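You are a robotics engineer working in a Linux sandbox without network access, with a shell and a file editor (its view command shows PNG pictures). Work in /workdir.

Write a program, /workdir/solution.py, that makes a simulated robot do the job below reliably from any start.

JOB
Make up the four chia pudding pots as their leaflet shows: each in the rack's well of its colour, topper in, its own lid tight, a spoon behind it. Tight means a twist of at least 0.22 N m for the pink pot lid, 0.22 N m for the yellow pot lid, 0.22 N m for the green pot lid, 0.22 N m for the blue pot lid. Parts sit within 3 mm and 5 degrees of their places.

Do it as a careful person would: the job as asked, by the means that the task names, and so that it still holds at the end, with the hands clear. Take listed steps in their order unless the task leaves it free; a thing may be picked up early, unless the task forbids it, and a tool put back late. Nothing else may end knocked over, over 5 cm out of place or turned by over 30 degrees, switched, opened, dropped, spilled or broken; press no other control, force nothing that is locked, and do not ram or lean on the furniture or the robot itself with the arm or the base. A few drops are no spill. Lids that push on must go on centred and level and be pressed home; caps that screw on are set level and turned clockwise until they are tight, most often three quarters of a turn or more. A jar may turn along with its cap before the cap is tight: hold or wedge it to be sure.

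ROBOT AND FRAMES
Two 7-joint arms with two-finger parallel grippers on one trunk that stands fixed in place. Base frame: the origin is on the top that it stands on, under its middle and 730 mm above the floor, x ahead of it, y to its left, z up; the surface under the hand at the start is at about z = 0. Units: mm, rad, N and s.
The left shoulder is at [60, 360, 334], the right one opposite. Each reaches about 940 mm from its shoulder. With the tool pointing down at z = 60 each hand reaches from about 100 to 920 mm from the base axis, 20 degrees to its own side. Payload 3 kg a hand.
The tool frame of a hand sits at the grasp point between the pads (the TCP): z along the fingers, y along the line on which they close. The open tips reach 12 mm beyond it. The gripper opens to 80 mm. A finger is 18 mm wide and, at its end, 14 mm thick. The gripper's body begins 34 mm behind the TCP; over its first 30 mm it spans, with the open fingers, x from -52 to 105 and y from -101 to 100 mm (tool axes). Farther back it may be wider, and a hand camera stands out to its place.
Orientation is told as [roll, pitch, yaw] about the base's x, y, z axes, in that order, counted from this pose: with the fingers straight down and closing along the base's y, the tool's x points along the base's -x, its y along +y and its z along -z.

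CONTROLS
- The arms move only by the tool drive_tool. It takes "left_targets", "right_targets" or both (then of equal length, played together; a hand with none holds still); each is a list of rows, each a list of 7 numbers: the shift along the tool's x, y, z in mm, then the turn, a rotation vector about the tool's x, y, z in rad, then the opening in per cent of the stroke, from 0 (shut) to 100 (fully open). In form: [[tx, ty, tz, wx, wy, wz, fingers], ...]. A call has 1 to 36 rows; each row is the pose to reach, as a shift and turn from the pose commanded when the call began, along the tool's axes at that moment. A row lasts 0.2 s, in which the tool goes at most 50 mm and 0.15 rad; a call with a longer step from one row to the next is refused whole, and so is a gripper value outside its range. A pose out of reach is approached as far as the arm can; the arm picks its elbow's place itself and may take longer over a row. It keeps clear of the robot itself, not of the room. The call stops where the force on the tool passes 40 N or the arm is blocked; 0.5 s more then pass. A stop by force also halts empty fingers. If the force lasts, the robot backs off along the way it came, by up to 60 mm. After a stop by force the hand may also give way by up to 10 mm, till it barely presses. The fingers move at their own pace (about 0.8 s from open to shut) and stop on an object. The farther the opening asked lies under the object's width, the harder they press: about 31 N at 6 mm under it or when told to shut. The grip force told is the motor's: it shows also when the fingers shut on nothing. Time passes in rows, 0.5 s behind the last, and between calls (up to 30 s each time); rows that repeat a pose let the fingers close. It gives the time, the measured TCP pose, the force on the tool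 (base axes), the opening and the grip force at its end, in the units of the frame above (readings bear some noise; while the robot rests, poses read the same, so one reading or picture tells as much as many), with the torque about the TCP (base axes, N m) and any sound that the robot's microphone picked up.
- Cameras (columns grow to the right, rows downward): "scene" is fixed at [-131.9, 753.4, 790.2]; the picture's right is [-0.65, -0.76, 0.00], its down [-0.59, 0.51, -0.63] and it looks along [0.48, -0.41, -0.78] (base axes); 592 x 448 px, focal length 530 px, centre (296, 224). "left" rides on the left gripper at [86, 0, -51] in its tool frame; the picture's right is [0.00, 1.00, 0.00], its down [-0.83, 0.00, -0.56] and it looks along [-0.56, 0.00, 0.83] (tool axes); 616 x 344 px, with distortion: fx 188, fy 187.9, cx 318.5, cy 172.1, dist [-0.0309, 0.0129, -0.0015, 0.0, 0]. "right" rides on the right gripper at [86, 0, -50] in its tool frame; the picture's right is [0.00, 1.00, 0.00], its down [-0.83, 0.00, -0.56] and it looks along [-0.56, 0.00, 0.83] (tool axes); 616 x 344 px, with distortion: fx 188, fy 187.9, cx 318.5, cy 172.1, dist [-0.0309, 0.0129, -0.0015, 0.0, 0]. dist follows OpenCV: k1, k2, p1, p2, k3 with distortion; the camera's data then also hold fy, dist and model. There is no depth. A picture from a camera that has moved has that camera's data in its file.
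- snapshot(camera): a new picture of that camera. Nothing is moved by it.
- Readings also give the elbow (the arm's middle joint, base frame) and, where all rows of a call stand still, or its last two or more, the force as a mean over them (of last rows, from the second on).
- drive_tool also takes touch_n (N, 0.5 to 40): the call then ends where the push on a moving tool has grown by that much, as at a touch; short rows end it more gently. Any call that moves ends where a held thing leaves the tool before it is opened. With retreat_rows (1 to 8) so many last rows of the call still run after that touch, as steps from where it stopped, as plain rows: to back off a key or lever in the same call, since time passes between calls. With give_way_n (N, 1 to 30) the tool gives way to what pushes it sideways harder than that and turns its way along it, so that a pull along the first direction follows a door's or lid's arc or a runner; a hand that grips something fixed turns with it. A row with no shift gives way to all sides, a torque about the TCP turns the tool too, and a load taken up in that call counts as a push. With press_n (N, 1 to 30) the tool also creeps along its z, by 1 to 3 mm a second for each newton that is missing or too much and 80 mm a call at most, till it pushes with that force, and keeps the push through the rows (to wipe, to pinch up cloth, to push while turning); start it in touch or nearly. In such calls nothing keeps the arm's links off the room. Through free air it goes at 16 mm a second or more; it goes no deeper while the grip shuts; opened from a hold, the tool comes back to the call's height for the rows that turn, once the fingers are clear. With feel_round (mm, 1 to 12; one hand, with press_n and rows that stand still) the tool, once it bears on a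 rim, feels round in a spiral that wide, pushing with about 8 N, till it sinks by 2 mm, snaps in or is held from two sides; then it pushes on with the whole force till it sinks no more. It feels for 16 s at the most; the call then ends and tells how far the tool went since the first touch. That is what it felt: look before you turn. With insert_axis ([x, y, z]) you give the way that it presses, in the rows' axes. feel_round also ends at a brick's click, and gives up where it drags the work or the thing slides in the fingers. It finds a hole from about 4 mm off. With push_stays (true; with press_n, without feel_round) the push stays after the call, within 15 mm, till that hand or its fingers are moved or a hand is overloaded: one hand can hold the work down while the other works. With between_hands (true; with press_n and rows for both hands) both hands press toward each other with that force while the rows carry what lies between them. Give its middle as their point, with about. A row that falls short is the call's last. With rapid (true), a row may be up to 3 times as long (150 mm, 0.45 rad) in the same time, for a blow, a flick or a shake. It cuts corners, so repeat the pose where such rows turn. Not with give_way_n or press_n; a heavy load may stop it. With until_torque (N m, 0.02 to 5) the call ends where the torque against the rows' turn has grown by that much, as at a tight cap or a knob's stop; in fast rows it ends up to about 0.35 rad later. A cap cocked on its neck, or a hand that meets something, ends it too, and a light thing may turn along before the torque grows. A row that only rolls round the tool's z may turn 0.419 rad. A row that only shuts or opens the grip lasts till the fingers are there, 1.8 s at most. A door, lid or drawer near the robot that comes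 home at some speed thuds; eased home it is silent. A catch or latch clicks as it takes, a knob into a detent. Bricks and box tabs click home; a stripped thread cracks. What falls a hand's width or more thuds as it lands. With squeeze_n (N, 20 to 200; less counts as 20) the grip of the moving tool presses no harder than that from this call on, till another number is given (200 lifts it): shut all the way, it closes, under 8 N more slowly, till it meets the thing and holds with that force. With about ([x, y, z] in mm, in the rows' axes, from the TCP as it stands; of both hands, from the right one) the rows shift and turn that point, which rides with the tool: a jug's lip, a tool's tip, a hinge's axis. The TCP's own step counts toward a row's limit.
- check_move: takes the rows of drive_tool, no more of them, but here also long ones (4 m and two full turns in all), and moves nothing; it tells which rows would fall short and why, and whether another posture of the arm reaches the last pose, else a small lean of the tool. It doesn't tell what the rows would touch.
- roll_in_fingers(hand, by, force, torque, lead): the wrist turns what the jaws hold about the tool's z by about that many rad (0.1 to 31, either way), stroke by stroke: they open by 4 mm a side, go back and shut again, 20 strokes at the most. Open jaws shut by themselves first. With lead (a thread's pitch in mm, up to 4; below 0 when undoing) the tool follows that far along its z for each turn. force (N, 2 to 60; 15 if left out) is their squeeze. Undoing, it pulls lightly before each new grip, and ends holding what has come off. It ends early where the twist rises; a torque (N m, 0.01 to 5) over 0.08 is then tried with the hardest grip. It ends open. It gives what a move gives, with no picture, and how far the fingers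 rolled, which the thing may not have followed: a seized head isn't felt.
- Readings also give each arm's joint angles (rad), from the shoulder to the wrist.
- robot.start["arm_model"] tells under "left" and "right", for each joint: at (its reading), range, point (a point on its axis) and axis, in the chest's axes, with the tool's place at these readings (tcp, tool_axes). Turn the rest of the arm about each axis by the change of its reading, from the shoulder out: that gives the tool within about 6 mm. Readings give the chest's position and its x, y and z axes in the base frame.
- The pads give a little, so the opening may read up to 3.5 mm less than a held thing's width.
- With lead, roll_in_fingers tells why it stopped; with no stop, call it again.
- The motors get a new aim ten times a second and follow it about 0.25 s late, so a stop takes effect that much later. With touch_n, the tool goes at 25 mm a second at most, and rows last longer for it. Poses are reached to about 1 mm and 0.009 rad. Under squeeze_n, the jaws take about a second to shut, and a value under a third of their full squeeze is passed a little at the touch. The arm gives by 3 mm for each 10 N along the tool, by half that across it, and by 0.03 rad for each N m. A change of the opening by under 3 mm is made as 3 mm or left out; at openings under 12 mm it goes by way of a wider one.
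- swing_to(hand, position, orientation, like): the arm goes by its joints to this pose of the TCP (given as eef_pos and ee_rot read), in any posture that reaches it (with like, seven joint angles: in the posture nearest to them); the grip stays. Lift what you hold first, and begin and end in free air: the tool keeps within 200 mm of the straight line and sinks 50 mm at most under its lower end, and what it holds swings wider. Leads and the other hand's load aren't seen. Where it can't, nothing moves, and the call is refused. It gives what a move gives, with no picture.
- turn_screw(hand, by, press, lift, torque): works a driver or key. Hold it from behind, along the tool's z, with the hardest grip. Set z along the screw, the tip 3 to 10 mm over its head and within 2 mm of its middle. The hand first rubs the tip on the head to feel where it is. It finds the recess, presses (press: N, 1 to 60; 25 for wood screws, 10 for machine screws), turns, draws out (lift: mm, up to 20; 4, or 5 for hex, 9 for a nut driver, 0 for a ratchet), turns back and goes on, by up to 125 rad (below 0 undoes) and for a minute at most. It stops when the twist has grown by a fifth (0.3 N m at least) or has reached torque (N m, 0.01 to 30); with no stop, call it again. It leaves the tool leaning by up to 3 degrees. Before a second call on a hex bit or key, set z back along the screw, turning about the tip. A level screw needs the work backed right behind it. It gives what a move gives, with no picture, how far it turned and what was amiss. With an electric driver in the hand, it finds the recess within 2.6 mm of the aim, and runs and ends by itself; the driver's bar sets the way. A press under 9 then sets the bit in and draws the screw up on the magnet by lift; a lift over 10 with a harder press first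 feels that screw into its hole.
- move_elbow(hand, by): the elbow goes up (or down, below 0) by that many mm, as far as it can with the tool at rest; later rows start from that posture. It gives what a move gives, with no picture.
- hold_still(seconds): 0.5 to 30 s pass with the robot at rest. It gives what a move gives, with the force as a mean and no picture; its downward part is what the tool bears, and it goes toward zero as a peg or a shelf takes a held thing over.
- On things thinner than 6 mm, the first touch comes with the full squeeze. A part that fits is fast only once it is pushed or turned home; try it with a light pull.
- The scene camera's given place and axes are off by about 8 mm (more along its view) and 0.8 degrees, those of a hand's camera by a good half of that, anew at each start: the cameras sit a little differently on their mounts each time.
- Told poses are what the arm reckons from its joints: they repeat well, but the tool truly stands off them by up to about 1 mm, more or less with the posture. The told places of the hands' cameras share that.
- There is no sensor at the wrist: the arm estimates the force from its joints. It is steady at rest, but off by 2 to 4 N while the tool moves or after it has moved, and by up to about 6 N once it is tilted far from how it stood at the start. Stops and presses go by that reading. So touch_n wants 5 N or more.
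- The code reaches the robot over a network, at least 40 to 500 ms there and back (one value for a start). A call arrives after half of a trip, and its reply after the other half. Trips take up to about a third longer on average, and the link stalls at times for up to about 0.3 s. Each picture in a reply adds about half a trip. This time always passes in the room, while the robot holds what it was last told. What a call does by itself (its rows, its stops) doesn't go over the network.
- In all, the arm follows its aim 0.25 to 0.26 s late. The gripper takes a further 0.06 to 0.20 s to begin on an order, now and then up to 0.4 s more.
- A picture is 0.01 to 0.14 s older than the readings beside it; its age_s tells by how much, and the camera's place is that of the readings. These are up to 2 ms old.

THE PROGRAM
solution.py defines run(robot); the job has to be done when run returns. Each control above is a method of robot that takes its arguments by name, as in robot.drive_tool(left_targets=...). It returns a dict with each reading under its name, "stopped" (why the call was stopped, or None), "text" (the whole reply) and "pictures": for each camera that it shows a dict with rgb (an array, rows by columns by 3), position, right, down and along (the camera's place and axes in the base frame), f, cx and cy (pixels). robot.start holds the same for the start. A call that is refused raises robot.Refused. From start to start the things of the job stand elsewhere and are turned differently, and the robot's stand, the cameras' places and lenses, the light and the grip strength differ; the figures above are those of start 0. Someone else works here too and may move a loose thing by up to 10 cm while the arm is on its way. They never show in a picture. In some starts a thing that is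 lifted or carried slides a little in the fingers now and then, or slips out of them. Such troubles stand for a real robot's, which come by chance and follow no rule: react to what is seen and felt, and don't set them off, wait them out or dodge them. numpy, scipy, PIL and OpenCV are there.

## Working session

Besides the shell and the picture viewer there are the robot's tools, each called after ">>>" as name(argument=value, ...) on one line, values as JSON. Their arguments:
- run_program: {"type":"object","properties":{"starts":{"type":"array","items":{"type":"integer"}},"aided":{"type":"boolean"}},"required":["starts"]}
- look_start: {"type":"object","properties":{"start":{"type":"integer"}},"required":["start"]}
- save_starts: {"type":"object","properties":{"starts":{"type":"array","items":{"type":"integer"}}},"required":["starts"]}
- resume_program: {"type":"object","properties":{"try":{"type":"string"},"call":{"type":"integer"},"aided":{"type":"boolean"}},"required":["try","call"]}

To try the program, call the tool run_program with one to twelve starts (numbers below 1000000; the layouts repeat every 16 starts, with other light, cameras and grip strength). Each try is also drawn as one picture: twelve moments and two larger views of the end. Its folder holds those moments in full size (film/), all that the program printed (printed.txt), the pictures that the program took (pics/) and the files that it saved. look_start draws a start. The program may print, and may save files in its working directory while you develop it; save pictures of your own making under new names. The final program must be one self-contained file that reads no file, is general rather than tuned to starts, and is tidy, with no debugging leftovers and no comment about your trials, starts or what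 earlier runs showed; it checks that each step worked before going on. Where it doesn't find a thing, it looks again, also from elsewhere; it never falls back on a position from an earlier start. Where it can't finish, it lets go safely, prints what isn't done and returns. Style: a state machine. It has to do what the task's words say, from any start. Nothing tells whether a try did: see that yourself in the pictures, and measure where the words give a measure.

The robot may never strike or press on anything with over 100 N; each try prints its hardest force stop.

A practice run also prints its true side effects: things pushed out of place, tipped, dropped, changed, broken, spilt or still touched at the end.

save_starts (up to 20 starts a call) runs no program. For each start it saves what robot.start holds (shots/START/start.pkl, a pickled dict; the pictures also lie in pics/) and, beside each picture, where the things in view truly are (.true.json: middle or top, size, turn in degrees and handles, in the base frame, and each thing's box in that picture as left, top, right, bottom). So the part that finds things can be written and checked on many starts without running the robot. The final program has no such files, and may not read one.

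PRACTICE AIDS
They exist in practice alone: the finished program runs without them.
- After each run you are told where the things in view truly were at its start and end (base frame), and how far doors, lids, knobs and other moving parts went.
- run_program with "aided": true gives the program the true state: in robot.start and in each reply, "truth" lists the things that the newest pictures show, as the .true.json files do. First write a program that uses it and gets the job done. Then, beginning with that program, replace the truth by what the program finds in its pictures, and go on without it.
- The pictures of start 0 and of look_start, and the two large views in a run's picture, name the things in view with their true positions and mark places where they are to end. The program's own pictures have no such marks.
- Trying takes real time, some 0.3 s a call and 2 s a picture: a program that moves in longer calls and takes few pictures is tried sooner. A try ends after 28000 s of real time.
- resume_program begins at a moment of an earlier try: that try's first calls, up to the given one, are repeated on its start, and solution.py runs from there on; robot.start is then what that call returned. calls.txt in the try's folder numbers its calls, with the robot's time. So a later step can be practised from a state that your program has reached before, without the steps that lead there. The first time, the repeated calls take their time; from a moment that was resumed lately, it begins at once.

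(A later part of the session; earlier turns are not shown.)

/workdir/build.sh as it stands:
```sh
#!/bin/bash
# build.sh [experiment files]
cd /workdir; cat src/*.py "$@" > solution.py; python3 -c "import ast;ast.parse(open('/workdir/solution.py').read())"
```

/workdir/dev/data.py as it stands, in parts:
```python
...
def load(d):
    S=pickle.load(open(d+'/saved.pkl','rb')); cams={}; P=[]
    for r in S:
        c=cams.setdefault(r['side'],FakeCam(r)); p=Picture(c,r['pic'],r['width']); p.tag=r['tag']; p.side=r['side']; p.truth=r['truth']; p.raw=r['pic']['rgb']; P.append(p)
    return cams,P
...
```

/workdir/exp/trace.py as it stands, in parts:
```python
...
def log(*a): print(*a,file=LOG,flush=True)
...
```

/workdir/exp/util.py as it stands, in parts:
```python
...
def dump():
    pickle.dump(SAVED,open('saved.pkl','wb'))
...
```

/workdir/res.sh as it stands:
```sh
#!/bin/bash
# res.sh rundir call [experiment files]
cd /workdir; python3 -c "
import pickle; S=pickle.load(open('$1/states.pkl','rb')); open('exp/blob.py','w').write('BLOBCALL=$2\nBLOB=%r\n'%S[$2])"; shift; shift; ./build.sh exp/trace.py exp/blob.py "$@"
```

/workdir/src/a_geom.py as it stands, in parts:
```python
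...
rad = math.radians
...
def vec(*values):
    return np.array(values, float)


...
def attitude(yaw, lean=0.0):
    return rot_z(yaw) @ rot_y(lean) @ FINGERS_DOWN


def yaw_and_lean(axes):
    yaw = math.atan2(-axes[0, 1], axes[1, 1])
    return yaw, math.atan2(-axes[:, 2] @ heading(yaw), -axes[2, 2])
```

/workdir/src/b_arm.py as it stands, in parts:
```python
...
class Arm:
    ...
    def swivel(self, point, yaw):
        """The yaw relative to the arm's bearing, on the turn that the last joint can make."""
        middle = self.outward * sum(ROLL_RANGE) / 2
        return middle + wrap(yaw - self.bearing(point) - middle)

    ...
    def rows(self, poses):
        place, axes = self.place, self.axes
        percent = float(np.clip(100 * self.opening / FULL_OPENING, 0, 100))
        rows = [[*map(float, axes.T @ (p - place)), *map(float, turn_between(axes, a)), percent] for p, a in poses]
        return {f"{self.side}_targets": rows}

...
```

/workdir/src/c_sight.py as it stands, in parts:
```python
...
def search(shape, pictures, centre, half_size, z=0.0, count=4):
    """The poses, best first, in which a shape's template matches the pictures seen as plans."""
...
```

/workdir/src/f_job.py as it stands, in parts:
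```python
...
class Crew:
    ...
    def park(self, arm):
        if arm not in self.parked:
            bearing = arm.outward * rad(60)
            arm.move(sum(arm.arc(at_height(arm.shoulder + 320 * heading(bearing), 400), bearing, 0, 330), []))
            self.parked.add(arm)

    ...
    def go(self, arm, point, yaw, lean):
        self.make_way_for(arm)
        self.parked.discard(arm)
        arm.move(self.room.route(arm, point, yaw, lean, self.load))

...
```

```bash
cd /workdir && cat src/f_job.py; cat exp/trace.py
```

```text
# ---------------------------------------------------------------------------------------------
# Looking about
# ---------------------------------------------------------------------------------------------

LOOKING_DOWN = rad(34)
SURVEY_VIEWS = (("right", 390, -130), ("right", 390, 130), ("left", 390, 520), ("left", 390, 260))
SPARE_VIEWS = (("left", 500, 390), ("left", 330, 680), ("right", 500, 0), ("right", 450, -330))
TABLE_MIDDLE, TABLE_HALF = vec(330, 170), vec(320, 620)
FOUND, STILL_THERE = 0.42, 0.4


class Crew:
    """The two arms in the room: one works while the other is parked, and both look for things."""

    def __init__(self, robot):
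        self.arms = {side: Arm(robot, side) for side in ("right", "left")}
        self.room = Room(self.arms.values())
        self.parked = set()
        self.load = None

    def park(self, arm):
        if arm not in self.parked:
            bearing = arm.outward * rad(60)
            arm.move(sum(arm.arc(at_height(arm.shoulder + 320 * heading(bearing), 400), bearing, 0, 330), []))
            self.parked.add(arm)

    def make_way_for(self, arm):
        for other in self.arms.values():
            if other is not arm:
                self.park(other)

    def go(self, arm, point, yaw, lean):
        self.make_way_for(arm)
        self.parked.discard(arm)
        arm.move(self.room.route(arm, point, yaw, lean, self.load))

    def view_from(self, side, x, y):
        arm = self.arms[side]
        self.go(arm, vec(x, y, 340), 0, LOOKING_DOWN)
        return arm.camera.snap()

    def views_of(self, place, height=270.0):
        """Two pictures of the table round a place, from either side of it."""
        arm = min(self.arms.values(), key=lambda a: abs(a.radius(place) - 400) + 150 * (a in self.parked))
        yaw, pictures = arm.bearing(place), []
        arm.opening = FULL_OPENING
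        for side in (-1, 1):
            point = at_height(place + rot_z(yaw) @ vec(70, 60 * side, 0), height)
            self.go(arm, arm.within_reach(point, attitude(yaw, LOOKING_DOWN)), yaw, LOOKING_DOWN)
            pictures.append(arm.camera.snap())
        return pictures

    def calibrate(self, arm, pictures):
        """Learn a camera's error and colour cast from the rack, seen from three sides."""
        rack, camera = self.room.rack, arm.camera
        for swivel in np.radians([-90, 0, 90]) - arm.outward * rad(25):
            options = []
            for along, lean in ((along, rad(lean)) for along in range(-130, 131, 20) for lean in (10, 20, 30)):
                point = rack.point(vec(20, along, 180))
                yaw = arm.bearing(point) + swivel
                merit = min(arm.margin(point, attitude(yaw, lean)), 25) - 0.1 * abs(along) - 6 * lean
                options.append((merit, tuple(point), yaw, lean))
            _, point, yaw, lean = max(options)
            self.go(arm, vec(*point), yaw, lean)
            pictures.append(camera.snap())
        own = [picture for picture in pictures if picture.camera is camera]
        fit = fit_shape(rack.outline, own, rack.place, rack.axes, rack.spread, (10, 8, 6, 4, 3, 2, 2), calibrate=True)
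        if not fit.holds(0.5):
            raise Trouble(f"the {arm.side} camera does not show the rack where it was found")
        camera.error = fit.camera_error
        rack.take(fit)
        rail = rack.point(np.array([(HOLE_X, y + dy, RAIL_TOP) for y in (-86, 0, 86) for dy in range(-25, 26, 2)]))
        camera.cast += np.median(np.vstack([picture.sample(picture.chroma(), rail) for picture in own]), 0)
        for picture in own:
            picture.renew()

    def find(self, shape, pictures, centre=TABLE_MIDDLE, half_size=TABLE_HALF, least=FOUND):
        """Look for a thing that stands on the table, and take its pose. Tells whether it was found."""
        others = self.room.blocks([shape]) if isinstance(shape, Part) else []
        fits = []
        for place, axes in search(shape, pictures, centre, half_size, count=10 if others else 2):
            if all(block.distance(place + UP) > shape.radius - 8 for block in others if block.top > 1):
                fits.append(fit_shape(shape.outline, pictures, place, axes, shape.spread, (6, 4, 2.5, 2)))
        fits = [fit for fit in fits if fit.holds(least, 40) and shape.matches(pictures, fit.place)]
        if fits:
            shape.take(max(fits, key=lambda fit: fit.support * fit.count ** 0.25))
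        return bool(fits)

    def confirm(self, shape, pictures):
        """Refine a thing's pose. Tells whether it still is about where it was."""
        fit = fit_shape(shape.outline, pictures, shape.place, shape.axes, shape.spread, (8, 5, 3, 2))
        there = fit.holds(STILL_THERE) and shape.matches(pictures, fit.place)
        if there:
            shape.take(fit)
        return there

    def find_again(self, shape, last_seen):
        """Look for a thing round the place where it was last, then all over the table."""
        if self.find(shape, self.views_of(last_seen), last_seen, vec(180, 180)):
            return
        pictures = []
        for views in (SURVEY_VIEWS, SPARE_VIEWS):
            pictures += [self.view_from(*view) for view in views]
            if self.find(shape, pictures):
                return
        raise Trouble(f"the {shape.name} is nowhere to be seen")

    def lay_spoons(self):
        for spoon in self.room.parts:
            if isinstance(spoon, Spoon) and spoon.slot is not None:
                spoon.place, spoon.axes = self.room.comb.slot(spoon.slot)

    def survey(self):
        room = self.room
        pictures = [self.view_from(*view) for view in SURVEY_VIEWS]
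        spare = list(SPARE_VIEWS)
        while not any(self.find(room.rack, [picture], least=0.45) for picture in pictures[::-1]):
            if not spare:
                raise Trouble("the rack is nowhere to be seen")
            pictures.append(self.view_from(*spare.pop(0)))
        for side in ("left", "right"):
            self.calibrate(self.arms[side], pictures)
        wanted = [room.comb, *(Lid(f"{colour} lid", colour) for colour in COLOURS),
                  *(Pot(f"{colour} pot", colour) for colour in COLOURS),
                  *(Topper(f"{TOPPING[colour]} topper", TOPPING[colour]) for colour in COLOURS)]
        room.parts = []
        while True:
            for shape in list(wanted):
                if self.find(shape, pictures):
                    wanted.remove(shape)
                    room.parts += [shape] if isinstance(shape, Part) else [Spoon(slot) for slot in range(4)]
                    self.lay_spoons()
            if not wanted or not spare:
                break
            pictures += [self.view_from(*spare.pop(0)) for _ in spare[:2]]
        room.carve(pictures)


# ---------------------------------------------------------------------------------------------
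# The job
# ---------------------------------------------------------------------------------------------

class State(Enum):
    SURVEY = auto()
    CHOOSE = auto()
    FETCH = auto()
    INSERT = auto()
    TIGHTEN = auto()
    TURN = auto()
    RECOVER = auto()
    FINISH = auto()
    END = auto()


@dataclass
class Step:
    """One thing to do for the pot of one colour. Stages are taken in the leaflet's order."""
    stage: int
    state: State
    shape: type
    colour: str
    text: str
    done: bool = False
    tries: int = 0


RECIPE = ((0, State.FETCH, Pot, "{} pot in its well"), (1, State.FETCH, Topper, "topper in the {} pot"),
          (2, State.FETCH, Lid, "{} lid on"), (2, State.TIGHTEN, Lid, "{} lid tight"),
          (3, State.FETCH, Spoon, "spoon behind the {} pot"), (3, State.TURN, Spoon, "spoon facing the {} pot"))
MOST_TRIES = 5
SEATING_PUSH = 10.0
PECKS = ((0, 0), (1.4, 0), (-1.4, 0), (2.8, 0), (-2.8, 0), (0.7, 1.3), (-0.7, -1.3), (-0.7, 1.3), (0.7, -1.3),
         (4.2, 0), (-4.2, 0))


class Job(Crew):
    def __init__(self, robot):
        super().__init__(robot)
        self.refused = robot.Refused
        self.steps = [Step(stage, state, shape, colour, text.format(colour))
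                      for colour in COLOURS for stage, state, shape, text in RECIPE]
        self.step = self.grip = None
        self.surveys = 0

    def run(self):
        states = {State.SURVEY: self.look_round, State.CHOOSE: self.choose, State.FETCH: self.fetch,
                  State.INSERT: self.insert, State.TIGHTEN: self.tighten, State.TURN: self.turn,
                  State.RECOVER: self.recover, State.FINISH: self.finish}
        state = State.SURVEY
        while state is not State.END:
            try:
                state = states[state]()
            except (Trouble, self.refused) as trouble:
                print(f"{self.step.text if self.step else 'Looking round'}: {trouble}")
                after = {State.SURVEY: State.SURVEY, State.RECOVER: State.FINISH, State.FINISH: State.END}
                state = after.get(state, State.RECOVER)

    def look_round(self):
        self.surveys += 1
        if self.surveys > 3:
            return State.FINISH
        self.survey()
        return State.CHOOSE

    def choose(self):
        """Take up the earliest open step; a pot whose step has been given up is left as it is."""
        upcoming = [next((s for s in self.steps if s.colour == colour and not s.done), None) for colour in COLOURS]
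        upcoming = [step for step in upcoming if step and step.tries < MOST_TRIES]
        if not upcoming:
            return State.FINISH
        self.step = min(upcoming, key=lambda step: (step.stage, step.tries, step.state is State.FETCH))
        self.step.tries += 1
        return self.step.state

    # -- Taking a part ------------------------------------------------------------------------

    def loose_parts(self):
        inside = sum(self.room.rack.contents.values(), [])
        return [part for part in self.room.parts if part not in inside]

    def plan_grip(self):
        step = self.step
        parts = [part for part in self.loose_parts() if isinstance(part, step.shape)
                 and part.kind in (step.colour, TOPPING[step.colour], "spoon")]
        grips = [grip for part in parts for grip in grips_for(self.room, self.arms.values(), part, step.colour)]
        for grip in sorted(grips, key=lambda g: g.cost + 2 * (g.arm in self.parked))[:10]:
            self.make_way_for(grip.arm)
            way = self.room.route(grip.arm, grip.lookout(), grip.yaw, grip.lean)
            if grip.arm.can_follow(way + [(place, grip.axes) for place in grip.places()]):
                return grip
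        raise Trouble("no hand can take it" if parts else "the part has not been found")

    def fetch(self):
        grip = self.grip = self.plan_grip()
        arm, part = grip.arm, grip.part
        arm.opening = FULL_OPENING
        self.go(arm, grip.lookout(), grip.yaw, grip.lean)
        picture = arm.camera.snap()
        shape = self.room.comb if isinstance(part, Spoon) else part
        if not self.confirm(shape, [picture]):
            self.find_again(shape, shape.place)
            self.lay_spoons()
            return State.CHOOSE
        self.lay_spoons()
        if isinstance(part, Spoon):
            if not self.confirm(part, [picture]):
                self.room.parts.remove(part)
                raise Trouble("the spoon is not in its slot")
            grip.yaw = math.atan2(part.axes[1, 2], part.axes[0, 2])
        hover, over, around = grip.places()
        arm.opening = grip.opening
        arm.move([(hover, grip.axes), (over, grip.axes)])
        if arm.feel_to(around, grip.axes) and arm.place[2] > around[2] + 2:
            raise Trouble(f"the fingers met something beside the {part.name}")
        arm.set_opening(0)
        if abs(arm.width - part.width) > 3:
            raise Trouble(f"the fingers closed to {arm.width:.0f} mm instead of on the {part.name}")
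        self.load = Load.of(part, arm.place, arm.axes)
        arm.move([(over, grip.axes), (hover, grip.axes)])
        self.check_load()
        return State.INSERT

    def holding(self):
        return self.load is not None and abs(self.grip.arm.width - self.load.part.width) < 4

    def check_load(self):
        if not self.holding():
            raise Trouble(f"the {self.load.part.name} has left the fingers")

    # -- Putting it in place ------------------------------------------------------------------

    def measure_load(self, picture):
        """See how the part lies in the fingers by now."""
        load = self.load
        place, axes = picture.tool_place + picture.tool_axes @ load.place, picture.tool_axes @ load.axes
        yaw, _ = yaw_and_lean(picture.tool_axes)
        fits = []
        for sunk in (0, 4, 8, 12):
            fits.append(fit_shape(load.part.outline, [picture], place - sunk * UP, axes, load.part.play, (8, 5, 3, 2), yaw))
            if fits[-1].holds(0.7):
                break
        fit = max(fits, key=lambda f: f.count)
        if fit.holds(0.3):
            load.place = picture.tool_axes.T @ (fit.place - picture.tool_place)
            load.axes = picture.tool_axes.T @ fit.axes
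        picture.hide(picture.tool_place + load.points() @ picture.tool_axes.T)

    def measure_seat(self, picture, seat):
        """Where a point of the rack is, by the edges round it; None if the rack is not there."""
        rack = self.room.rack
        whole = fit_shape(rack.outline, [picture], rack.place, rack.axes, vec(4, 4, 1, 0, 0, 0.01), (8, 5, 3, 2))
        if not whole.holds(0.25, 40):
            return None
        rack.take(whole)
        near = fit_shape(rack.outline_round(seat, 100), [picture], whole.place, whole.axes, vec(1, 1, 1, 0, 0, 0), (2, 2))
        return near.place + near.axes @ seat

    def aim(self):
        """Bring the load over its seat and look. Gives the seat's place and the hand's yaw."""
        arm, load, rack, colour = self.grip.arm, self.load, self.room.rack, self.step.colour
        seat = rack.seat(load.part, colour)
        for _ in range(4):
            options = seat_yaws(self.room, arm, load, colour)
            if not options:
                raise Trouble(f"the hand cannot bring the {load.part.name} to its place")
            yaw, lean = options[0][1], load.lean
            point, _ = load.tool_pose(at_height(rack.point(seat), load.part.entry + ABOVE), yaw)
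            self.go(arm, point, yaw, lean)
            self.check_load()
            picture = arm.camera.snap()
            self.measure_load(picture)
            foot = self.measure_seat(picture, seat)
            if foot is None:
                if not self.find(rack, [picture], rack.place, vec(120, 120), 0.25):
                    raise Trouble("the rack is not where it was")
            elif norm((load.tool_pose(foot, yaw)[0] - point)[:2]) < 8 and abs(load.lean - lean) < rad(4):
                return foot, yaw
        raise Trouble(f"the {load.part.name} does not keep still in the fingers")

    def short_of(self, foot):
        arm = self.grip.arm
        return (arm.place + arm.axes @ self.load.place - foot)[2]

    def lower_round_part(self, foot, yaw):
        arm, part = self.grip.arm, self.load.part
        point, axes = self.load.tool_pose(foot, yaw)
        arm.settle_at(point + (part.entry - part.seat + 5) * UP, axes)
        arm.feel_to(point - 4 * UP, axes)
        for _ in range(3):
            self.check_load()
            if self.short_of(foot) < part.tolerance:
                return True
            arm.stay(2, press_n=SEATING_PUSH, feel_round=3, insert_axis=arm.downward())
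            arm.ease_off(SEATING_PUSH - 2)
        return self.short_of(foot) < part.tolerance

    def lower_spoon(self, foot, yaw):
        arm, part = self.grip.arm, self.load.part
        for ahead, aside in PECKS:
            point, axes = self.load.tool_pose(foot + rot_z(yaw) @ vec(ahead, aside, 0), yaw)
            arm.settle_at(point + (part.entry - part.seat + 4) * UP, axes)
            arm.feel_to(point, axes, 5)
            self.check_load()
            if self.short_of(foot) < part.tolerance:
                return True
            arm.move_to(arm.place + 4 * UP)
        return False

    def insert(self):
        arm, part, rack = self.grip.arm, self.load.part, self.room.rack
        lower = self.lower_spoon if isinstance(part, Spoon) else self.lower_round_part
        for _ in range(3):
            if lower(*self.aim()):
                break
            arm.move_to(arm.place + ABOVE * UP)
        else:
            raise Trouble(f"the {part.name} does not go in")
        part.place, part.axes = rack.point(rack.seat(part, self.step.colour)), np.eye(3)
        if isinstance(part, Spoon):
            part.stand(at_height(part.place, Pot.seat), arm.axes @ self.load.axes)
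        rack.contents[self.step.colour].append(part)
        self.let_go()
        self.step.done = True
        return State.CHOOSE

    def let_go(self):
        arm, part = self.grip.arm, self.load.part
        self.load = None
        arm.set_opening(part.width + (27 if isinstance(part, Spoon) else 12))
        away = arm.place - 45 * arm.axes[:, 2] if isinstance(part, Spoon) else arm.place + 20 * UP
        arm.move([(away, arm.axes), (away + 45 * UP, arm.axes)])

    # -- Turning a part in its place ------------------------------------------------------------

    def tighten(self):
        self.step.done = True
        return State.CHOOSE

    def turn(self):
        self.step.done = True
        return State.CHOOSE

    # -- When something has gone wrong, and the end ---------------------------------------------

    def recover(self):
        return State.FINISH

    def finish(self):
        left = [step.text for step in self.steps if not step.done]
        print("Not done: " + "; ".join(left) if left else "All four pots are made up.")
        for arm in self.arms.values():
            self.park(arm)
        return State.END


def run(robot):
    Job(robot).run()

# ---- development only ----
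import pickle, time, traceback
np.set_printoptions(precision=1, suppress=True)
SAVED=[]; LOG=open('log.txt','w'); NCALL=[0]; JOB=[None]
def log(*a): print(*a,file=LOG,flush=True)
class Spy:
    def __init__(s,r): s.r=r; s.start=r.start; s.Refused=r.Refused
    def __getattr__(s,n):
        def f(**k):
            NCALL[0]+=1
            out=getattr(s.r,n)(**k)
            if n=='snapshot':
                a=JOB[0].arms[k['camera']]
                SAVED.append(dict(tag=str(JOB[0].step.text if JOB[0].step else 'survey'),side=a.side,pic=out['pictures'][a.side],place=a.place,axes=a.axes,width=a.width,truth=out.get('truth'),error=a.camera.error.copy(),cast=a.camera.cast.copy(),call=NCALL[0]))
                log('#%d pic %d'%(NCALL[0],len(SAVED)-1))
            elif n=='check_move':
                if 'short' in out['text']: log('#%d check'%NCALL[0],out['text'][:250])
            else:
                side='left' if 'left_targets' in k or k.get('hand')=='left' else 'right'; rows=k.get(side+'_targets',[])
                g=lambda x:np.array(out[side+'_'+x],float); ax=Rotation.from_euler('xyz',g('ee_rot')).as_matrix()@FINGERS_DOWN
                o=''.join(' %s=%s'%(x,k[x]) for x in k if 'targets' not in x and x!='insert_axis')
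                log('#%d %s%d t%.0f'%(NCALL[0],side[0],len(rows),out['clock']),g('eef_pos'),np.degrees(yaw_and_lean(ax)),'F',g('ft_force'),'Mz %.2f w%.1f'%(g('moment')[2],g('grip_width'))+o,*(['STOP',out['stopped'][:200]] if out['stopped'] else []),*(['SOUND',out[x]] for x in out if 'sound' in x or 'heard' in x))
                if 'feel_round' in k: log('    ',[ (x,out[x]) for x in out if 'feel' in x or 'felt' in x])
            return out
        return f
_fit=fit_shape; FITS=[]
def fit_shape(outline,pictures,place,axes,*a,**k):
    f=_fit(outline,pictures,place,axes,*a,**k)
    n=getattr(getattr(outline,'__self__',None),'name','near')
    if len(pictures)<=2 or f.support>.35: log('   fit',n,f.place,'d',f.place-place,'tilt %.1f sup %.2f n %d'%(math.degrees(f.tilt),f.support,f.count))
    if len(pictures)==1: FITS.append((len(SAVED)-1,n,f.place,f.axes,f.support))
    return f
def _wrap(cls,name,show=None):
    old=getattr(cls,name)
    def new(self,*a,**k):
        if not show: log('==',name,self.step.text if self.step else '')
        r=old(self,*a,**k)
        if show: log('  ',name,show(self,r))
        return r
    setattr(cls,name,new)
for n in ('fetch','insert','tighten','turn','recover','finish'): _wrap(Job,n)
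_wrap(Job,'plan_grip',lambda s,g:'%s %s cost %.0f yaw %.0f lean %.0f'%(g.arm.side,g.part.place,g.cost,math.degrees(g.yaw),math.degrees(g.lean)))
_wrap(Job,'measure_load',lambda s,r:'%s lean %.1f'%(s.load.place,math.degrees(s.load.lean)))
_wrap(Job,'short_of',lambda s,r:'%.1f'%r)
_wrap(Job,'aim',lambda s,r:'%s'%r[0])
import io,zlib,base64,enum
STATES={}
class Pk(pickle.Pickler):
    def persistent_id(s,o):
        if isinstance(o,Spy): return 'ROBOT'
        if isinstance(o,State): return 'State.'+o.name
        if isinstance(o,type) and globals().get(o.__name__) is o and o.__module__==Job.__module__: return o.__name__
        if o is JOB[0].refused: return 'REFUSED'
    def reducer_override(s,o):
        if type(o).__module__==Job.__module__ and not isinstance(o,(type,State)): return object.__new__,(type(o),),o.__dict__
        return NotImplemented
def freeze(job):
    for a in job.arms.values(): a.readings={k:v for k,v in a.readings.items() if k not in('pictures','truth','text')}
    c=job.room.clutter; job.room.clutter=np.clip(c,-5,40).round().astype(np.int8)
    b=io.BytesIO(); Pk(b).dump(job); job.room.clutter=c; STATES[NCALL[0]]=base64.b85encode(zlib.compress(b.getvalue())).decode()
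_choose=Job.choose
def _ch(self):
    freeze(self); log('STATE',NCALL[0]); return _choose(self)
Job.choose=_ch
def thaw(blob,spy):
    class Un(pickle.Unpickler):
        def persistent_load(s,i): return spy if i=='ROBOT' else spy.Refused if i=='REFUSED' else eval(i)
    job=Un(io.BytesIO(zlib.decompress(base64.b85decode(blob)))).load(); job.room.clutter=job.room.clutter.astype(float)
    Job.look_round=lambda self: State.CHOOSE
    return job
def run(robot):
    if 'BLOB' in globals(): NCALL[0]=BLOBCALL; JOB[0]=job=thaw(BLOB,Spy(robot))
    else: JOB[0]=job=Job(Spy(robot))
    try: (globals().get('experiment') or Job.run)(job)
    except Exception: log(traceback.format_exc()); print(traceback.format_exc()[-600:])
    finally:
        pickle.dump(STATES,open('states.pkl','wb')); pickle.dump(SAVED,open('saved.pkl','wb')); pickle.dump(FITS,open('fits.pkl','wb'))
        pickle.dump(dict(rack=(job.room.rack.place,job.room.rack.axes),clutter=job.room.clutter.astype(np.float16),cams={s:(a.camera.error,a.camera.cast) for s,a in job.arms.items()}),open('world.pkl','wb'))
```

```bash
cd /workdir && ls runs | tail -8; cd runs/021_start1001; sed -n '/^STATE 144/,$p' log.txt | cut -c1-260; tail -25 calls.txt | cut -c1-300
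```

```text
016_start1086
016_start1103
016_start1111
017_start1001
018_start1001
019_start1001
020_start1001
021_start1001
STATE 144
== fetch pink lid on
   plan_grip left [176.7 627.9   0. ] cost 6 yaw 70 lean 16
#146 l23 t402 [182.3 644.3 113. ] [69.9 16. ] F [0.5 1.1 1.6] Mz 0.04 w80.0
#147 pic 26
   fit pink lid [175.5 627.2   0. ] d [-1.2 -0.7  0. ] tilt 0.0 sup 0.79 n 90
#148 l4 t404 [176.7 627.   49.7] [70.4 16. ] F [-0.2  0.6  0.5] Mz -0.04 w80.0
#149 l8 t407 [175.6 627.   20.7] [69.9 15.9] F [-0.2  0.7  0.5] Mz 0.08 w80.0 touch_n=7.0
#150 l2 t409 [175.7 626.9  20.7] [69.8 15.8] F [-0.2  0.7  0.4] Mz 0.08 w58.4
#151 l4 t411 [181.4 644.  112.4] [69.8 16.2] F [0.5 0.8 0.2] Mz -0.03 w58.4
== insert pink lid on
#152 l9 t414 [305.6 479.6 162.2] [40.2 15.8] F [-0.3  1.8 -0.2] Mz 0.16 w58.4
#153 pic 27
   fit pink lid [305.4 479.8 141. ] d [ 0.1 -0.2  0.2] tilt 0.0 sup 0.68 n 78
   fit pink lid [305.4 479.8 141. ] d [ 0.1 -0.2  4.2] tilt 0.0 sup 0.71 n 81
   measure_load [-5.8 -0.  19.7] lean 16.2
   fit rack [321.7 350.    0.2] d [ 1.  -0.4  0.2] tilt 0.0 sup 0.49 n 256
   fit near [321.5 350.4   0.3] d [-0.3  0.4  0.1] tilt 0.0 sup 0.50 n 112
   aim [306.2 479.4  77.3]
#154 l2 t416 [306.  479.9 122.8] [40.1 16.4] F [ 0.9  1.4 -0.5] Mz 0.08 w58.4
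#155 l2 t418 [306.8 479.3 122.8] [40.1 16.3] F [ 0.5  1.3 -0.1] Mz 0.06 w58.4
#156 l2 t419 [305.8 479.8 122.7] [39.6 15.8] F [ 0.6  1.3 -0.1] Mz 0.07 w58.4
#157 l8 t421 [305.6 479.  116.9] [39.6 15.8] F [-0.6  0.7  0.1] Mz 0.09 w58.4 touch_n=7.0 STOP stopped in row 3 (left hand): the force on the tool changed by as much as was asked; the commanded pose now lies on the row's line, as far along as the tool got
   short_of 19.1
#158 l2 t440 [307.1 481.4  98.2] [39.4 16.6] F [-4.4 -2.3 10.7] Mz -0.03 w58.4 press_n=10.0 feel_round=3
     []
#159 l2 t441 [307.  481.4  98.2] [39.9 16.5] F [-1.8 -2.6  2.4] Mz -0.07 w58.4
   short_of 0.4
#160 l2 t443 [307.5 482.5  98.2] [39.8 16. ] F [0.2 0.3 1.1] Mz -0.07 w70.4
#161 l4 t445 [306.8 482.1 163.6] [39.8 15.9] F [0.4 0.7 0. ] Mz -0.13 w70.4
STATE 161
== tighten pink lid tight
STATE 161
== fetch yellow lid on
#162 l13 t450 [219.9 638.3 399.6] [60.   0.2] F [-0.3  0.5 -0.4] Mz 0.04 w70.4
#163 check right hand would fall short: row 22, 23 (row 22: the arm would meet the robot's body; short by 6.0 mm and 0.0 rad; no clear posture reaches the last pose from here; it does with the tool turned by [0.035, 0.524, -0.052] rad about the base axes)
#164 check right hand would fall short: row 20, 21, 22, 23 (row 20: the arm would meet the other arm; short by 33.0 mm and 2.793 rad; another posture of the arm reaches the last pose)
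   plan_grip right [183.6 216.    0. ] cost 8 yaw 10 lean 8
#166 r36 t460 [339.2 123.7 163. ] [0.9 7.1] F [-0.3  1.6  0.8] Mz 0.05 w80.0
#167 r7 t462 [191.8 216.6 113.5] [10.4  7.9] F [-0.3 -0.4  1.1] Mz 0.09 w80.0
#168 pic 28
   fit yellow lid [184.4 216.5   0. ] d [0.8 0.5 0. ] tilt 0.0 sup 0.85 n 126
#169 r4 t465 [184.3 217.   49.7] [9.9 7.9] F [-1.9  1.5 -0.1] Mz 0.06 w80.0
#170 r8 t468 [184.5 216.4  19.3] [9.9 7.9] F [-1.5  0.3  0.4] Mz 0.04 w80.0 touch_n=7.0
#171 r2 t470 [184.6 216.4  19.3] [9.9 7.9] F [-1.7  0.3  0.5] Mz 0.03 w58.2
#172 r4 t472 [193.8 218.2 113.1] [9.9 8.2] F [-2.7 -0.6  0.7] Mz 0.02 w58.2
== insert yellow lid on
#173 r36 t477 [233.3 287.6 142.4] [99.7  8. ] F [-0.7  0.   0.1] Mz 0.20 w58.2
#174 r22 t479 [233.3 287.7 142.4] [99.8  8. ] F [ 0.1  0.2 -0.5] Mz 0.13 w58.2
#175 pic 29
   fit yellow lid [234.5 286.6 123.2] d [-0.2  0.1 -0.2] tilt 0.0 sup 0.81 n 87
   measure_load [-2.7  0.3 19.3] lean 8.2
   fit rack [322.5 351.4   0.5] d [0.7 1.5 0.5] tilt 0.0 sup 0.61 n 250
   fit near [322.9 352.    0.1] d [ 0.5  0.6 -0.3] tilt 0.0 sup 0.57 n 67
   aim [308.1 395.   77.1]
#176 r20 t481 [233.3 287.7 142.4] [99.8  8. ] F [ 0.3  0.2 -0.4] Mz 0.14 w58.2
#177 r20 t482 [233.3 287.7 142.4] [99.8  8. ] F [ 0.2  0.3 -0.5] Mz 0.14 w58.2
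#178 r20 t483 [233.3 287.7 142.4] [99.8  8. ] F [ 0.2  0.3 -0.5] Mz 0.14 w58.2
#179 r33 t484 [233.3 287.7 142.4] [99.8  8. ] F [ 0.2  0.4 -0.6] Mz 0.14 w58.2 touch_n=7.0
   short_of 45.7
#180 r2 t497 [233.1 288.1 111.7] [99.8  8. ] F [-1.3  0.3  0. ] Mz 0.09 w58.2 press_n=10.0 feel_round=3
     []
#181 r2 t499 [233.1 288.3 114.5] [99.8  8. ] F [-1.6  2.  -1.3] Mz 0.00 w58.2
   short_of 17.8
#182 r2 t512 [233.4 288.1 112.9] [99.8  8. ] F [-1.1  0.1  0.2] Mz -0.05 w58.2 press_n=10.0 feel_round=3
     []
#183 r2 t513 [233.2 288.1 114.2] [99.8  8. ] F [-0.4 -0.4 -0.9] Mz -0.02 w58.2
   short_of 17.5
#184 r2 t526 [233.1 287.9 112.7] [99.8  8. ] F [ 0.1  0.  -0.2] Mz -0.01 w58.2 press_n=10.0 feel_round=3
     []
#185 r2 t528 [233.4 288.  114.6] [99.8  8. ] F [-0.8 -0.7  0. ] Mz -0.03 w58.2
   short_of 17.9
#186 r3 t529 [233.4 288.  114.5] [99.8  8. ] F [-0.9 -0.8  0. ] Mz -0.04 w58.2
#187 r23 t530 [233.4 288.  114.5] [99.8  8. ] F [-1.  -1.   0.2] Mz -0.04 w58.2
#188 pic 30
   fit yellow lid [234.5 287.1  95.2] d [-0.  0. -0.] tilt 0.0 sup 0.81 n 88
   measure_load [-2.7  0.3 19.3] lean 8.2
   fit rack [322.8 351.4   0.2] d [0.3 0.  0.2] tilt 0.0 sup 0.49 n 201
   fit near [323.1 351.7   0.3] d [0.3 0.2 0.1] tilt 0.0 sup 0.41 n 50
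   aim [308.3 394.8  77.3]
#189 r20 t532 [233.4 288.  114.5] [99.8  8. ] F [-0.8 -0.8  0. ] Mz -0.05 w58.2
#190 r20 t534 [233.4 288.  114.5] [99.8  8. ] F [-0.9 -0.8  0.1] Mz -0.05 w58.2
#191 r20 t535 [233.4 288.  114.5] [99.8  8. ] F [-0.8 -0.9  0.1] Mz -0.04 w58.2
#192 r31 t536 [233.4 288.  114.5] [99.8  8. ] F [-1.  -0.9  0. ] Mz -0.04 w58.2 touch_n=7.0
   short_of 17.7
#193 r2 t549 [233.3 287.8 109.7] [99.8  8. ] F [-1.   0.6  1.2] Mz 0.06 w58.2 press_n=10.0 feel_round=3
     []
#194 r2 t550 [233.7 287.9 112.4] [99.8  8. ] F [-0.1 -0.2 -1.7] Mz 0.08 w58.2
   short_of 15.6
#195 r2 t563 [233.4 287.9 111.2] [99.8  8. ] F [ 0.7  0.2 -0.2] Mz 0.09 w58.2 press_n=10.0 feel_round=3
     []
#196 r2 t565 [233.6 287.8 113.9] [99.8  8. ] F [-0.1 -0.1  0. ] Mz 0.02 w58.2
   short_of 17.1
#197 r2 t578 [233.5 288.  109. ] [99.8  8. ] F [0.7 1.1 0.5] Mz 0.02 w58.2 press_n=10.0 feel_round=3
     []
#198 r2 t579 [233.4 288.  111. ] [99.8  8. ] F [-0.5 -0.6  0.3] Mz 0.02 w58.2
   short_of 14.2
#199 r3 t580 [233.5 287.8 113.1] [99.8  8. ] F [-1.2  0.4 -0.6] Mz 0.05 w58.2
#200 r23 t582 [233.4 287.8 113. ] [99.8  8. ] F [-1.2  0.4 -0.6] Mz 0.05 w58.2
#201 pic 31
   fit yellow lid [234.6 287.   93.7] d [-0.  0.  0.] tilt 0.0 sup 0.83 n 90
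   measure_load [-2.7  0.3 19.3] lean 8.2
   fit rack [322.8 351.4   0.4] d [0.1 0.  0.4] tilt 0.0 sup 0.51 n 208
   fit near [323.1 351.6   0.5] d [0.3 0.1 0.1] tilt 0.0 sup 0.44 n 52
   aim [308.4 394.6  77.5]
#202 r20 t584 [233.5 287.8 113. ] [99.8  8. ] F [-1.2  0.3 -0.5] Mz 0.06 w58.2
#203 r20 t585 [233.5 287.8 113. ] [99.8  8. ] F [-1.3  0.4 -0.5] Mz 0.05 w58.2
#204 r20 t586 [233.5 287.8 113. ] [99.8  8. ] F [-1.5  0.4 -0.4] Mz 0.05 w58.2
#205 r31 t587 [233.5 287.8 113. ] [99.8  8. ] F [-1.3  0.5 -0.5] Mz 0.06 w58.2 touch_n=7.0
   short_of 16.0
#206 r2 t600 [233.3 288.  110.9] [99.8  8. ] F [-2.6  0.7  0.1] Mz 0.09 w58.2 press_n=10.0 feel_round=3
     []
#207 r2 t602 [233.4 287.7 112.9] [99.8  8. ] F [-2.3 -0.7  0.1] Mz 0.05 w58.2
   short_of 15.9
#208 r2 t615 [233.6 287.9 110.3] [99.8  8. ] F [-1.7  0.3  0.4] Mz 0.03 w58.2 press_n=10.0 feel_round=3
     []
#209 r2 t616 [233.2 288.3 113.6] [99.8  8. ] F [-0.1  0.6 -0.5] Mz 0.09 w58.2
   short_of 16.6
#210 r2 t629 [233.4 288.3 111. ] [99.8  8. ] F [-1.3  1.   0.3] Mz 0.18 w58.2 press_n=10.0 feel_round=3
     []
#211 r2 t630 [233.4 288.3 113.5] [99.8  8. ] F [-2.  -0.8 -1.6] Mz 0.11 w58.2
   short_of 16.5
#212 r3 t632 [233.4 288.3 113.5] [99.8  8. ] F [-2.  -0.7 -1.6] Mz 0.11 w58.2
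== recover yellow lid on
== finish yellow lid on
#213 r36 t633 [233.4 288.3 113.5] [99.8  8. ] F [-2.  -0.7 -1.6] Mz 0.09 w58.2
#214 r35 t641 [ 222.  -637.2  398.7] [-59.6   0.1] F [-0.8  0.  -1.6] Mz 0.12 w58.2
190 533.5 s drive_tool
191 534.7 s drive_tool
192 535.9 s drive_tool
193 549.0 s drive_tool
194 550.4 s drive_tool
195 563.4 s drive_tool
196 564.8 s drive_tool
197 577.8 s drive_tool
198 579.1 s drive_tool
199 580.3 s drive_tool
200 581.6 s drive_tool
201 582.1 s snapshot
202 583.7 s drive_tool
203 584.9 s drive_tool
204 586.0 s drive_tool
205 587.2 s drive_tool
206 600.2 s drive_tool
207 601.6 s drive_tool
208 614.6 s drive_tool
209 616.0 s drive_tool
210 629.0 s drive_tool
211 630.4 s drive_tool
212 631.6 s drive_tool
213 632.9 s drive_tool
214 640.9 s drive_tool
```

```bash
cd /workdir && cat dev/data.py dev/t_plan.py; python3 -c "
import pickle,json
S=pickle.load(open('shots/1/start.pkl','rb'))
print(json.dumps(S['arm_model'],indent=0).replace('\n',''))
"
```

```text
import sys,glob,pickle,importlib,types,os
import numpy as np, cv2
src=''.join(open(f).read() for f in sorted(glob.glob('/workdir/src/*.py')))
exec(compile(src,'sol','exec'))
class FakeCam:
    def __init__(s,rec):
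        place,axes=told_pose(rec['pic']); s.seat=rec['axes'].T@(place-rec['place']),rec['axes'].T@axes
        s.error=np.zeros(6); s.cast=np.zeros(2)
def load(d):
    S=pickle.load(open(d+'/saved.pkl','rb')); cams={}; P=[]
    for r in S:
        c=cams.setdefault(r['side'],FakeCam(r)); p=Picture(c,r['pic'],r['width']); p.tag=r['tag']; p.side=r['side']; p.truth=r['truth']; p.raw=r['pic']['rgb']; P.append(p)
    return cams,P
def alltruth(P):
    T={}
    for p in P:
        for t in p.truth: T[(t['name'],)+tuple(int(round(v/8)) for v in t['centre'][:2])]=t
    out=[]
    for t in T.values():
        if not any(o['name']==t['name'] and np.hypot(*(np.array(o['centre'])-t['centre'])[:2])<8 for o in out): out.append(t)
    return out
def draw(p,outline,f,box=None,z=3,reach=2):
    pts,found,nrm,n=trace(outline,p,f.place,f.axes,p.camera.error,reach)
    E=np.vstack([p.project(f.place+e.points@f.axes.T) for e in outline(f.axes.T@(p.eye-f.place))])
    if box is None:
        c=(E.min(0)+E.max(0))/2; h=(E.max(0)-E.min(0)).max()/2+8; box=(c[0]-h,c[1]-h,2*h,2*h); z=z/(2*h)
    M=np.array([[z,0,-box[0]*z],[0,z,-box[1]*z]],float)
    im=cv2.warpAffine(p.raw[...,::-1].copy(),M,(int(round(box[2]*z)),int(round(box[3]*z))),flags=cv2.INTER_CUBIC)
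    im=(255*(im/255.)**.75).astype(np.uint8)
    for A,col in ((E,(0,0,255)),(found,(0,255,255))):
        for q in A: cv2.circle(im,tuple(int(v) for v in np.clip((M@[*q,1])*16,-1e5,1e5)),16,col,-1,cv2.LINE_AA,4)
    return im[::-1,::-1].copy()
def grid(ims,cols,out='/workdir/v/a.png'):
    ims=list(ims)
    while len(ims)%cols: ims.append(np.zeros_like(ims[0]))
    cv2.imwrite(out,np.vstack([np.hstack(ims[i:i+cols]) for i in range(0,len(ims),cols)]))
def ready(d):
    cams,P=load(d); T=alltruth(P); rack=Rack(); rk=[t for t in T if 'rack' in t['name']][0]
    rack.place=at_height(rk['centre'],0); rack.axes=rot_z(rad(rk['yaw']+90))
    for s in cams:
        ps=[p for p in P if p.side==s]
        f=fit_shape(rack.outline,ps,rack.place,rack.axes,rack.spread,(10,8,6,4,3,2,2),calibrate=True); cams[s].error=f.camera_error
        pts=rack.point(np.array([(x,y,RAIL_TOP) for x in (37,41,45) for y in np.r_[-110:-60:5,-25:26:5,60:110:5]]))
        cams[s].cast=np.median(np.vstack([look_up(p.chroma(),p.project(pts))[look_up(p.clear,p.project(pts))>.9] for p in ps]),0)
    for p in P: p.renew()
    return P,T,rack
def loadrun(d):
    S=pickle.load(open(d+'/saved.pkl','rb')); W=pickle.load(open(d+'/world.pkl','rb')); cams={}; P=[]
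    for r in S:
        if r['side'] not in cams:
            c=cams[r['side']]=FakeCam(r); c.error,c.cast=W['cams'][r['side']]
        p=Picture(cams[r['side']],r['pic'],r['width']); p.tag=r['tag']; p.side=r['side']; p.truth=r['truth']; p.raw=r['pic']['rgb']; p.call=r['call']; P.append(p)
    return P,W
def crop(p,point,half,size=400,gamma=.75):
    c=p.project(np.array(point,float)); z=size/(2*half); M=np.array([[z,0,-(c[0]-half)*z],[0,z,-(c[1]-half)*z]])
    im=cv2.warpAffine(p.raw[...,::-1].copy(),M,(size,size),flags=cv2.INTER_CUBIC)
    return (255*(im/255.)**gamma).astype(np.uint8)[::-1,::-1].copy()
exec(open('/workdir/dev/data.py').read())
import json,time
class Rb: pass
for s in map(int,sys.argv[1:] or range(16)):
    rb=Rb(); rb.start=pickle.load(open(f'shots/{s}/start.pkl','rb')); arms=[Arm(rb,'left'),Arm(rb,'right')]
    T=[]
    for f in glob.glob(f'shots/{s}/pics/*.true.json'):
        d=json.load(open(f)); T+=d if isinstance(d,list) else d.get('things',d)
    T=list({(t['name'],tuple(t['centre'])):t for t in T}.values())
    room=Room(arms); rk=[t for t in T if 'rack' in t['name']][0]; room.rack.place=at_height(rk['centre'],0); room.comb.place=room.rack.place+(125,0,0)
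    for t in T:
        n=t['name']; c=Pot if 'pudding' in n else Lid if 'lid' in n else Topper if 'topper' in n else None
        if c: p=c(n,n.split()[0]); p.place=at_height(t['centre'],0); room.parts.append(p)
    out=[]; t0=time.time(); inwell={c:[] for c in COLOURS}
    for cls in (Pot,Topper,Lid):
        for c in COLOURS:
            ps=[p for p in room.parts if type(p) is cls and p.kind in (c,TOPPING[c]) and p.place[2]==0]
            if not ps: out.append('-'); continue
            p=ps[0]; seat=at_height(room.rack.point(room.rack.well(c)),p.seat)
            g=round_grips(room,arms,p,seat,inwell[c])
            out.append('%s%d:%d'%(g[0].arm.side[0],round(math.degrees(g[0].lean)),g[0].cost) if g else 'NONE%s'%p.place[:2])
            if g and g[0].cost>25: out[-1]+=str(p.place[:2])
            p.place=seat; inwell[c].append(p)
    print(s,int(rk['centre'][1]),' '.join(out),'%.0fs'%(time.time()-t0))
{"left": {"at": [-0.08831,-0.28414,0.01745,2.47366,0.00593,0.9526,-0.07487],"range": [[-2.86234,2.86234],[-1.72788,1.72788],[-2.86234,2.86234],[0.10472,3.03687],[-2.86234,2.86234],[-0.57596,3.12414],[-3.64774,2.07694]],"point": [[60.0,360.0,0.0],[60.0,360.0,0.0],[-28.2,352.2,303.4],[50.8,357.7,326.5],[410.5,384.3,171.0],[410.5,384.3,171.0],[498.1,390.9,63.9]],"axis": [[0.0,0.0,-1.0],[-0.0882,0.9961,0.0],[0.2792,0.0247,-0.9599],[-0.0715,0.9974,0.0049],[-0.8123,-0.0611,0.5801],[-0.0749,0.9972,0.0001],[0.0006,0.0,1.0]],"slides": [false,false,false,false,false,false,false],"tcp": [498.1,390.9,-36.1],"tool_axes": [[-1.0,-0.0001,0.0006],[-0.0001,1.0,0.0],[-0.0006,0.0,-1.0]]},"right": {"at": [0.3091,0.35901,0.07994,1.59541,-0.03072,1.18857,0.39549],"range": [[-2.86234,2.86234],[-1.72788,1.72788],[-2.86234,2.86234],[0.10472,3.03687],[-2.86234,2.86234],[-0.57596,3.12414],[-3.64774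,2.07694]],"point": [[60.0,-360.0,0.0],[60.0,-360.0,0.0],[165.7,-326.2,295.9],[237.1,-296.5,267.0],[595.2,-149.8,200.3],[595.2,-149.8,200.3],[676.5,-115.9,93.3]],"axis": [[0.0,0.0,1.0],[-0.3043,0.9526,0.0],[0.3346,0.1069,0.9363],[-0.3745,0.9268,0.028],[0.8563,0.3572,-0.373],[-0.3852,0.9228,-0.0004],[0.0002,-0.0004,-1.0]],"slides": [false,false,false,false,false,false,false],"tcp": [676.5,-116.0,-6.7],"tool_axes": [[-1.0,0.0,-0.0002],[0.0,1.0,-0.0004],[0.0002,-0.0004,-1.0]]}}
```

```bash
cd /workdir && cat > exp/e30.py <<'EOF'
import re
def experiment(job):
    L,R=job.arms['left'],job.arms['right']
    job.park(L)
    job.go(R,vec(420,100,260),rad(40),0)
    out=[]
    for z in (60,142,260):
      for y in (-120,0,120,220,290,360):
        for yaw in (-20,25,70,115,160):
            sw=R.swivel(vec(300,y,z),rad(yaw)); 
            ax=attitude(rad(yaw),0)
            x0=min(400,60+math.sqrt(max(770**2-(y+360)**2,1)))
            y0,_=yaw_and_lean(R.axes)
            pre=[(vec(420,100,260),attitude(y0+(rad(yaw)-y0)*k/2,0)) for k in (1,2)]+[(vec(x0,y,260),ax),(vec(x0,y,z),ax)]
            xs=np.arange(x0,x0-320,-10)
            t=R.robot.r.check_move(**R.rows(pre+[(vec(x,y,z),ax) for x in xs]))['text']
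            m=re.search(r'row (\d+): ([^;]*);',t)
            if m:
                k=int(m.group(1))-5
                out.append((z,y,yaw,xs[k] if k>=0 else None,m.group(2)))
            else: out.append((z,y,yaw,xs[-1],'ok'))
            log(out[-1])
    pickle.dump(out,open('probe.pkl','wb'))
EOF
./res.sh runs/021_start1001 161 exp/e30.py
```

```text
(no output)
```

>>> resume_program(try="runs/021_start1001", call=161)

```text
start 1001: the program ran to its end; ended at 503 s after 93 calls; force stops 0; side effects: none; picture: runs/022_start1001/film.png
truly, at the start (base frame, mm): white pot rack middle [323.0, 350.0, 20.0], turned -90.0 degrees; pink pudding pot middle [393.0, 56.0, 39.0], turned -93.0 degrees; strawberry topper middle [95.0, 103.0, 13.0], turned -115.0 degrees; bamboo spoon middle [467.0, 411.0, 20.0], turned 90.0 degrees; yellow pudding pot middle [473.0, 572.0, 39.0], turned -122.0 degrees; granola topper middle [161.0, 510.0, 13.0], turned -113.0 degrees; bamboo spoon middle [467.0, 365.0, 20.0], turned 90.0 degrees; green pudding pot middle [327.0, 662.0, 39.0], turned -92.0 degrees; strawberry topper middle [321.0, 572.0, 13.0], turned -73.0 degrees; bamboo spoon middle [467.0, 319.0, 20.0], turned 90.0 degrees; blue pudding pot middle [492.0, 148.0, 39.0], turned -75.0 degrees; granola topper middle [332.0, 136.0, 13.0], turned -86.0 degrees; bamboo spoon middle [467.0, 273.0, 20.0], turned 90.0 degrees; pink pot lid middle [176.0, 628.0, 14.0], turned 97.0 degrees; yellow pot lid middle [184.0, 216.0, 14.0], turned -72.0 degrees; green pot lid middle [555.0, 43.0, 14.0], turned -69.0 degrees
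truly, at the end (base frame, mm): white pot rack middle [322.0, 352.0, 20.0], turned -90.0 degrees; pink pudding pot middle [307.0, 481.0, 45.0], turned 25.0 degrees; strawberry topper middle [308.0, 309.0, 84.0], turned -135.0 degrees; bamboo spoon middle [467.0, 411.0, 20.0], turned 90.0 degrees; yellow pudding pot middle [306.0, 395.0, 45.0], turned -162.0 degrees; granola topper middle [306.0, 222.0, 84.0], turned 147.0 degrees; bamboo spoon middle [467.0, 365.0, 20.0], turned 90.0 degrees; green pudding pot middle [308.0, 309.0, 45.0], turned 178.0 degrees; strawberry topper middle [306.0, 481.0, 84.0], turned -85.0 degrees; bamboo spoon middle [467.0, 319.0, 20.0], turned 90.0 degrees; blue pudding pot middle [307.0, 222.0, 45.0], turned -56.0 degrees; granola topper middle [306.0, 395.0, 84.0], turned 14.0 degrees; bamboo spoon middle [467.0, 273.0, 20.0], turned 90.0 degrees; pink pot lid middle [307.0, 481.0, 91.0], turned 67.0 degrees; yellow pot lid middle [184.0, 216.0, 14.0], turned -72.0 degrees; green pot lid middle [555.0, 43.0, 14.0], turned -69.0 degrees
```

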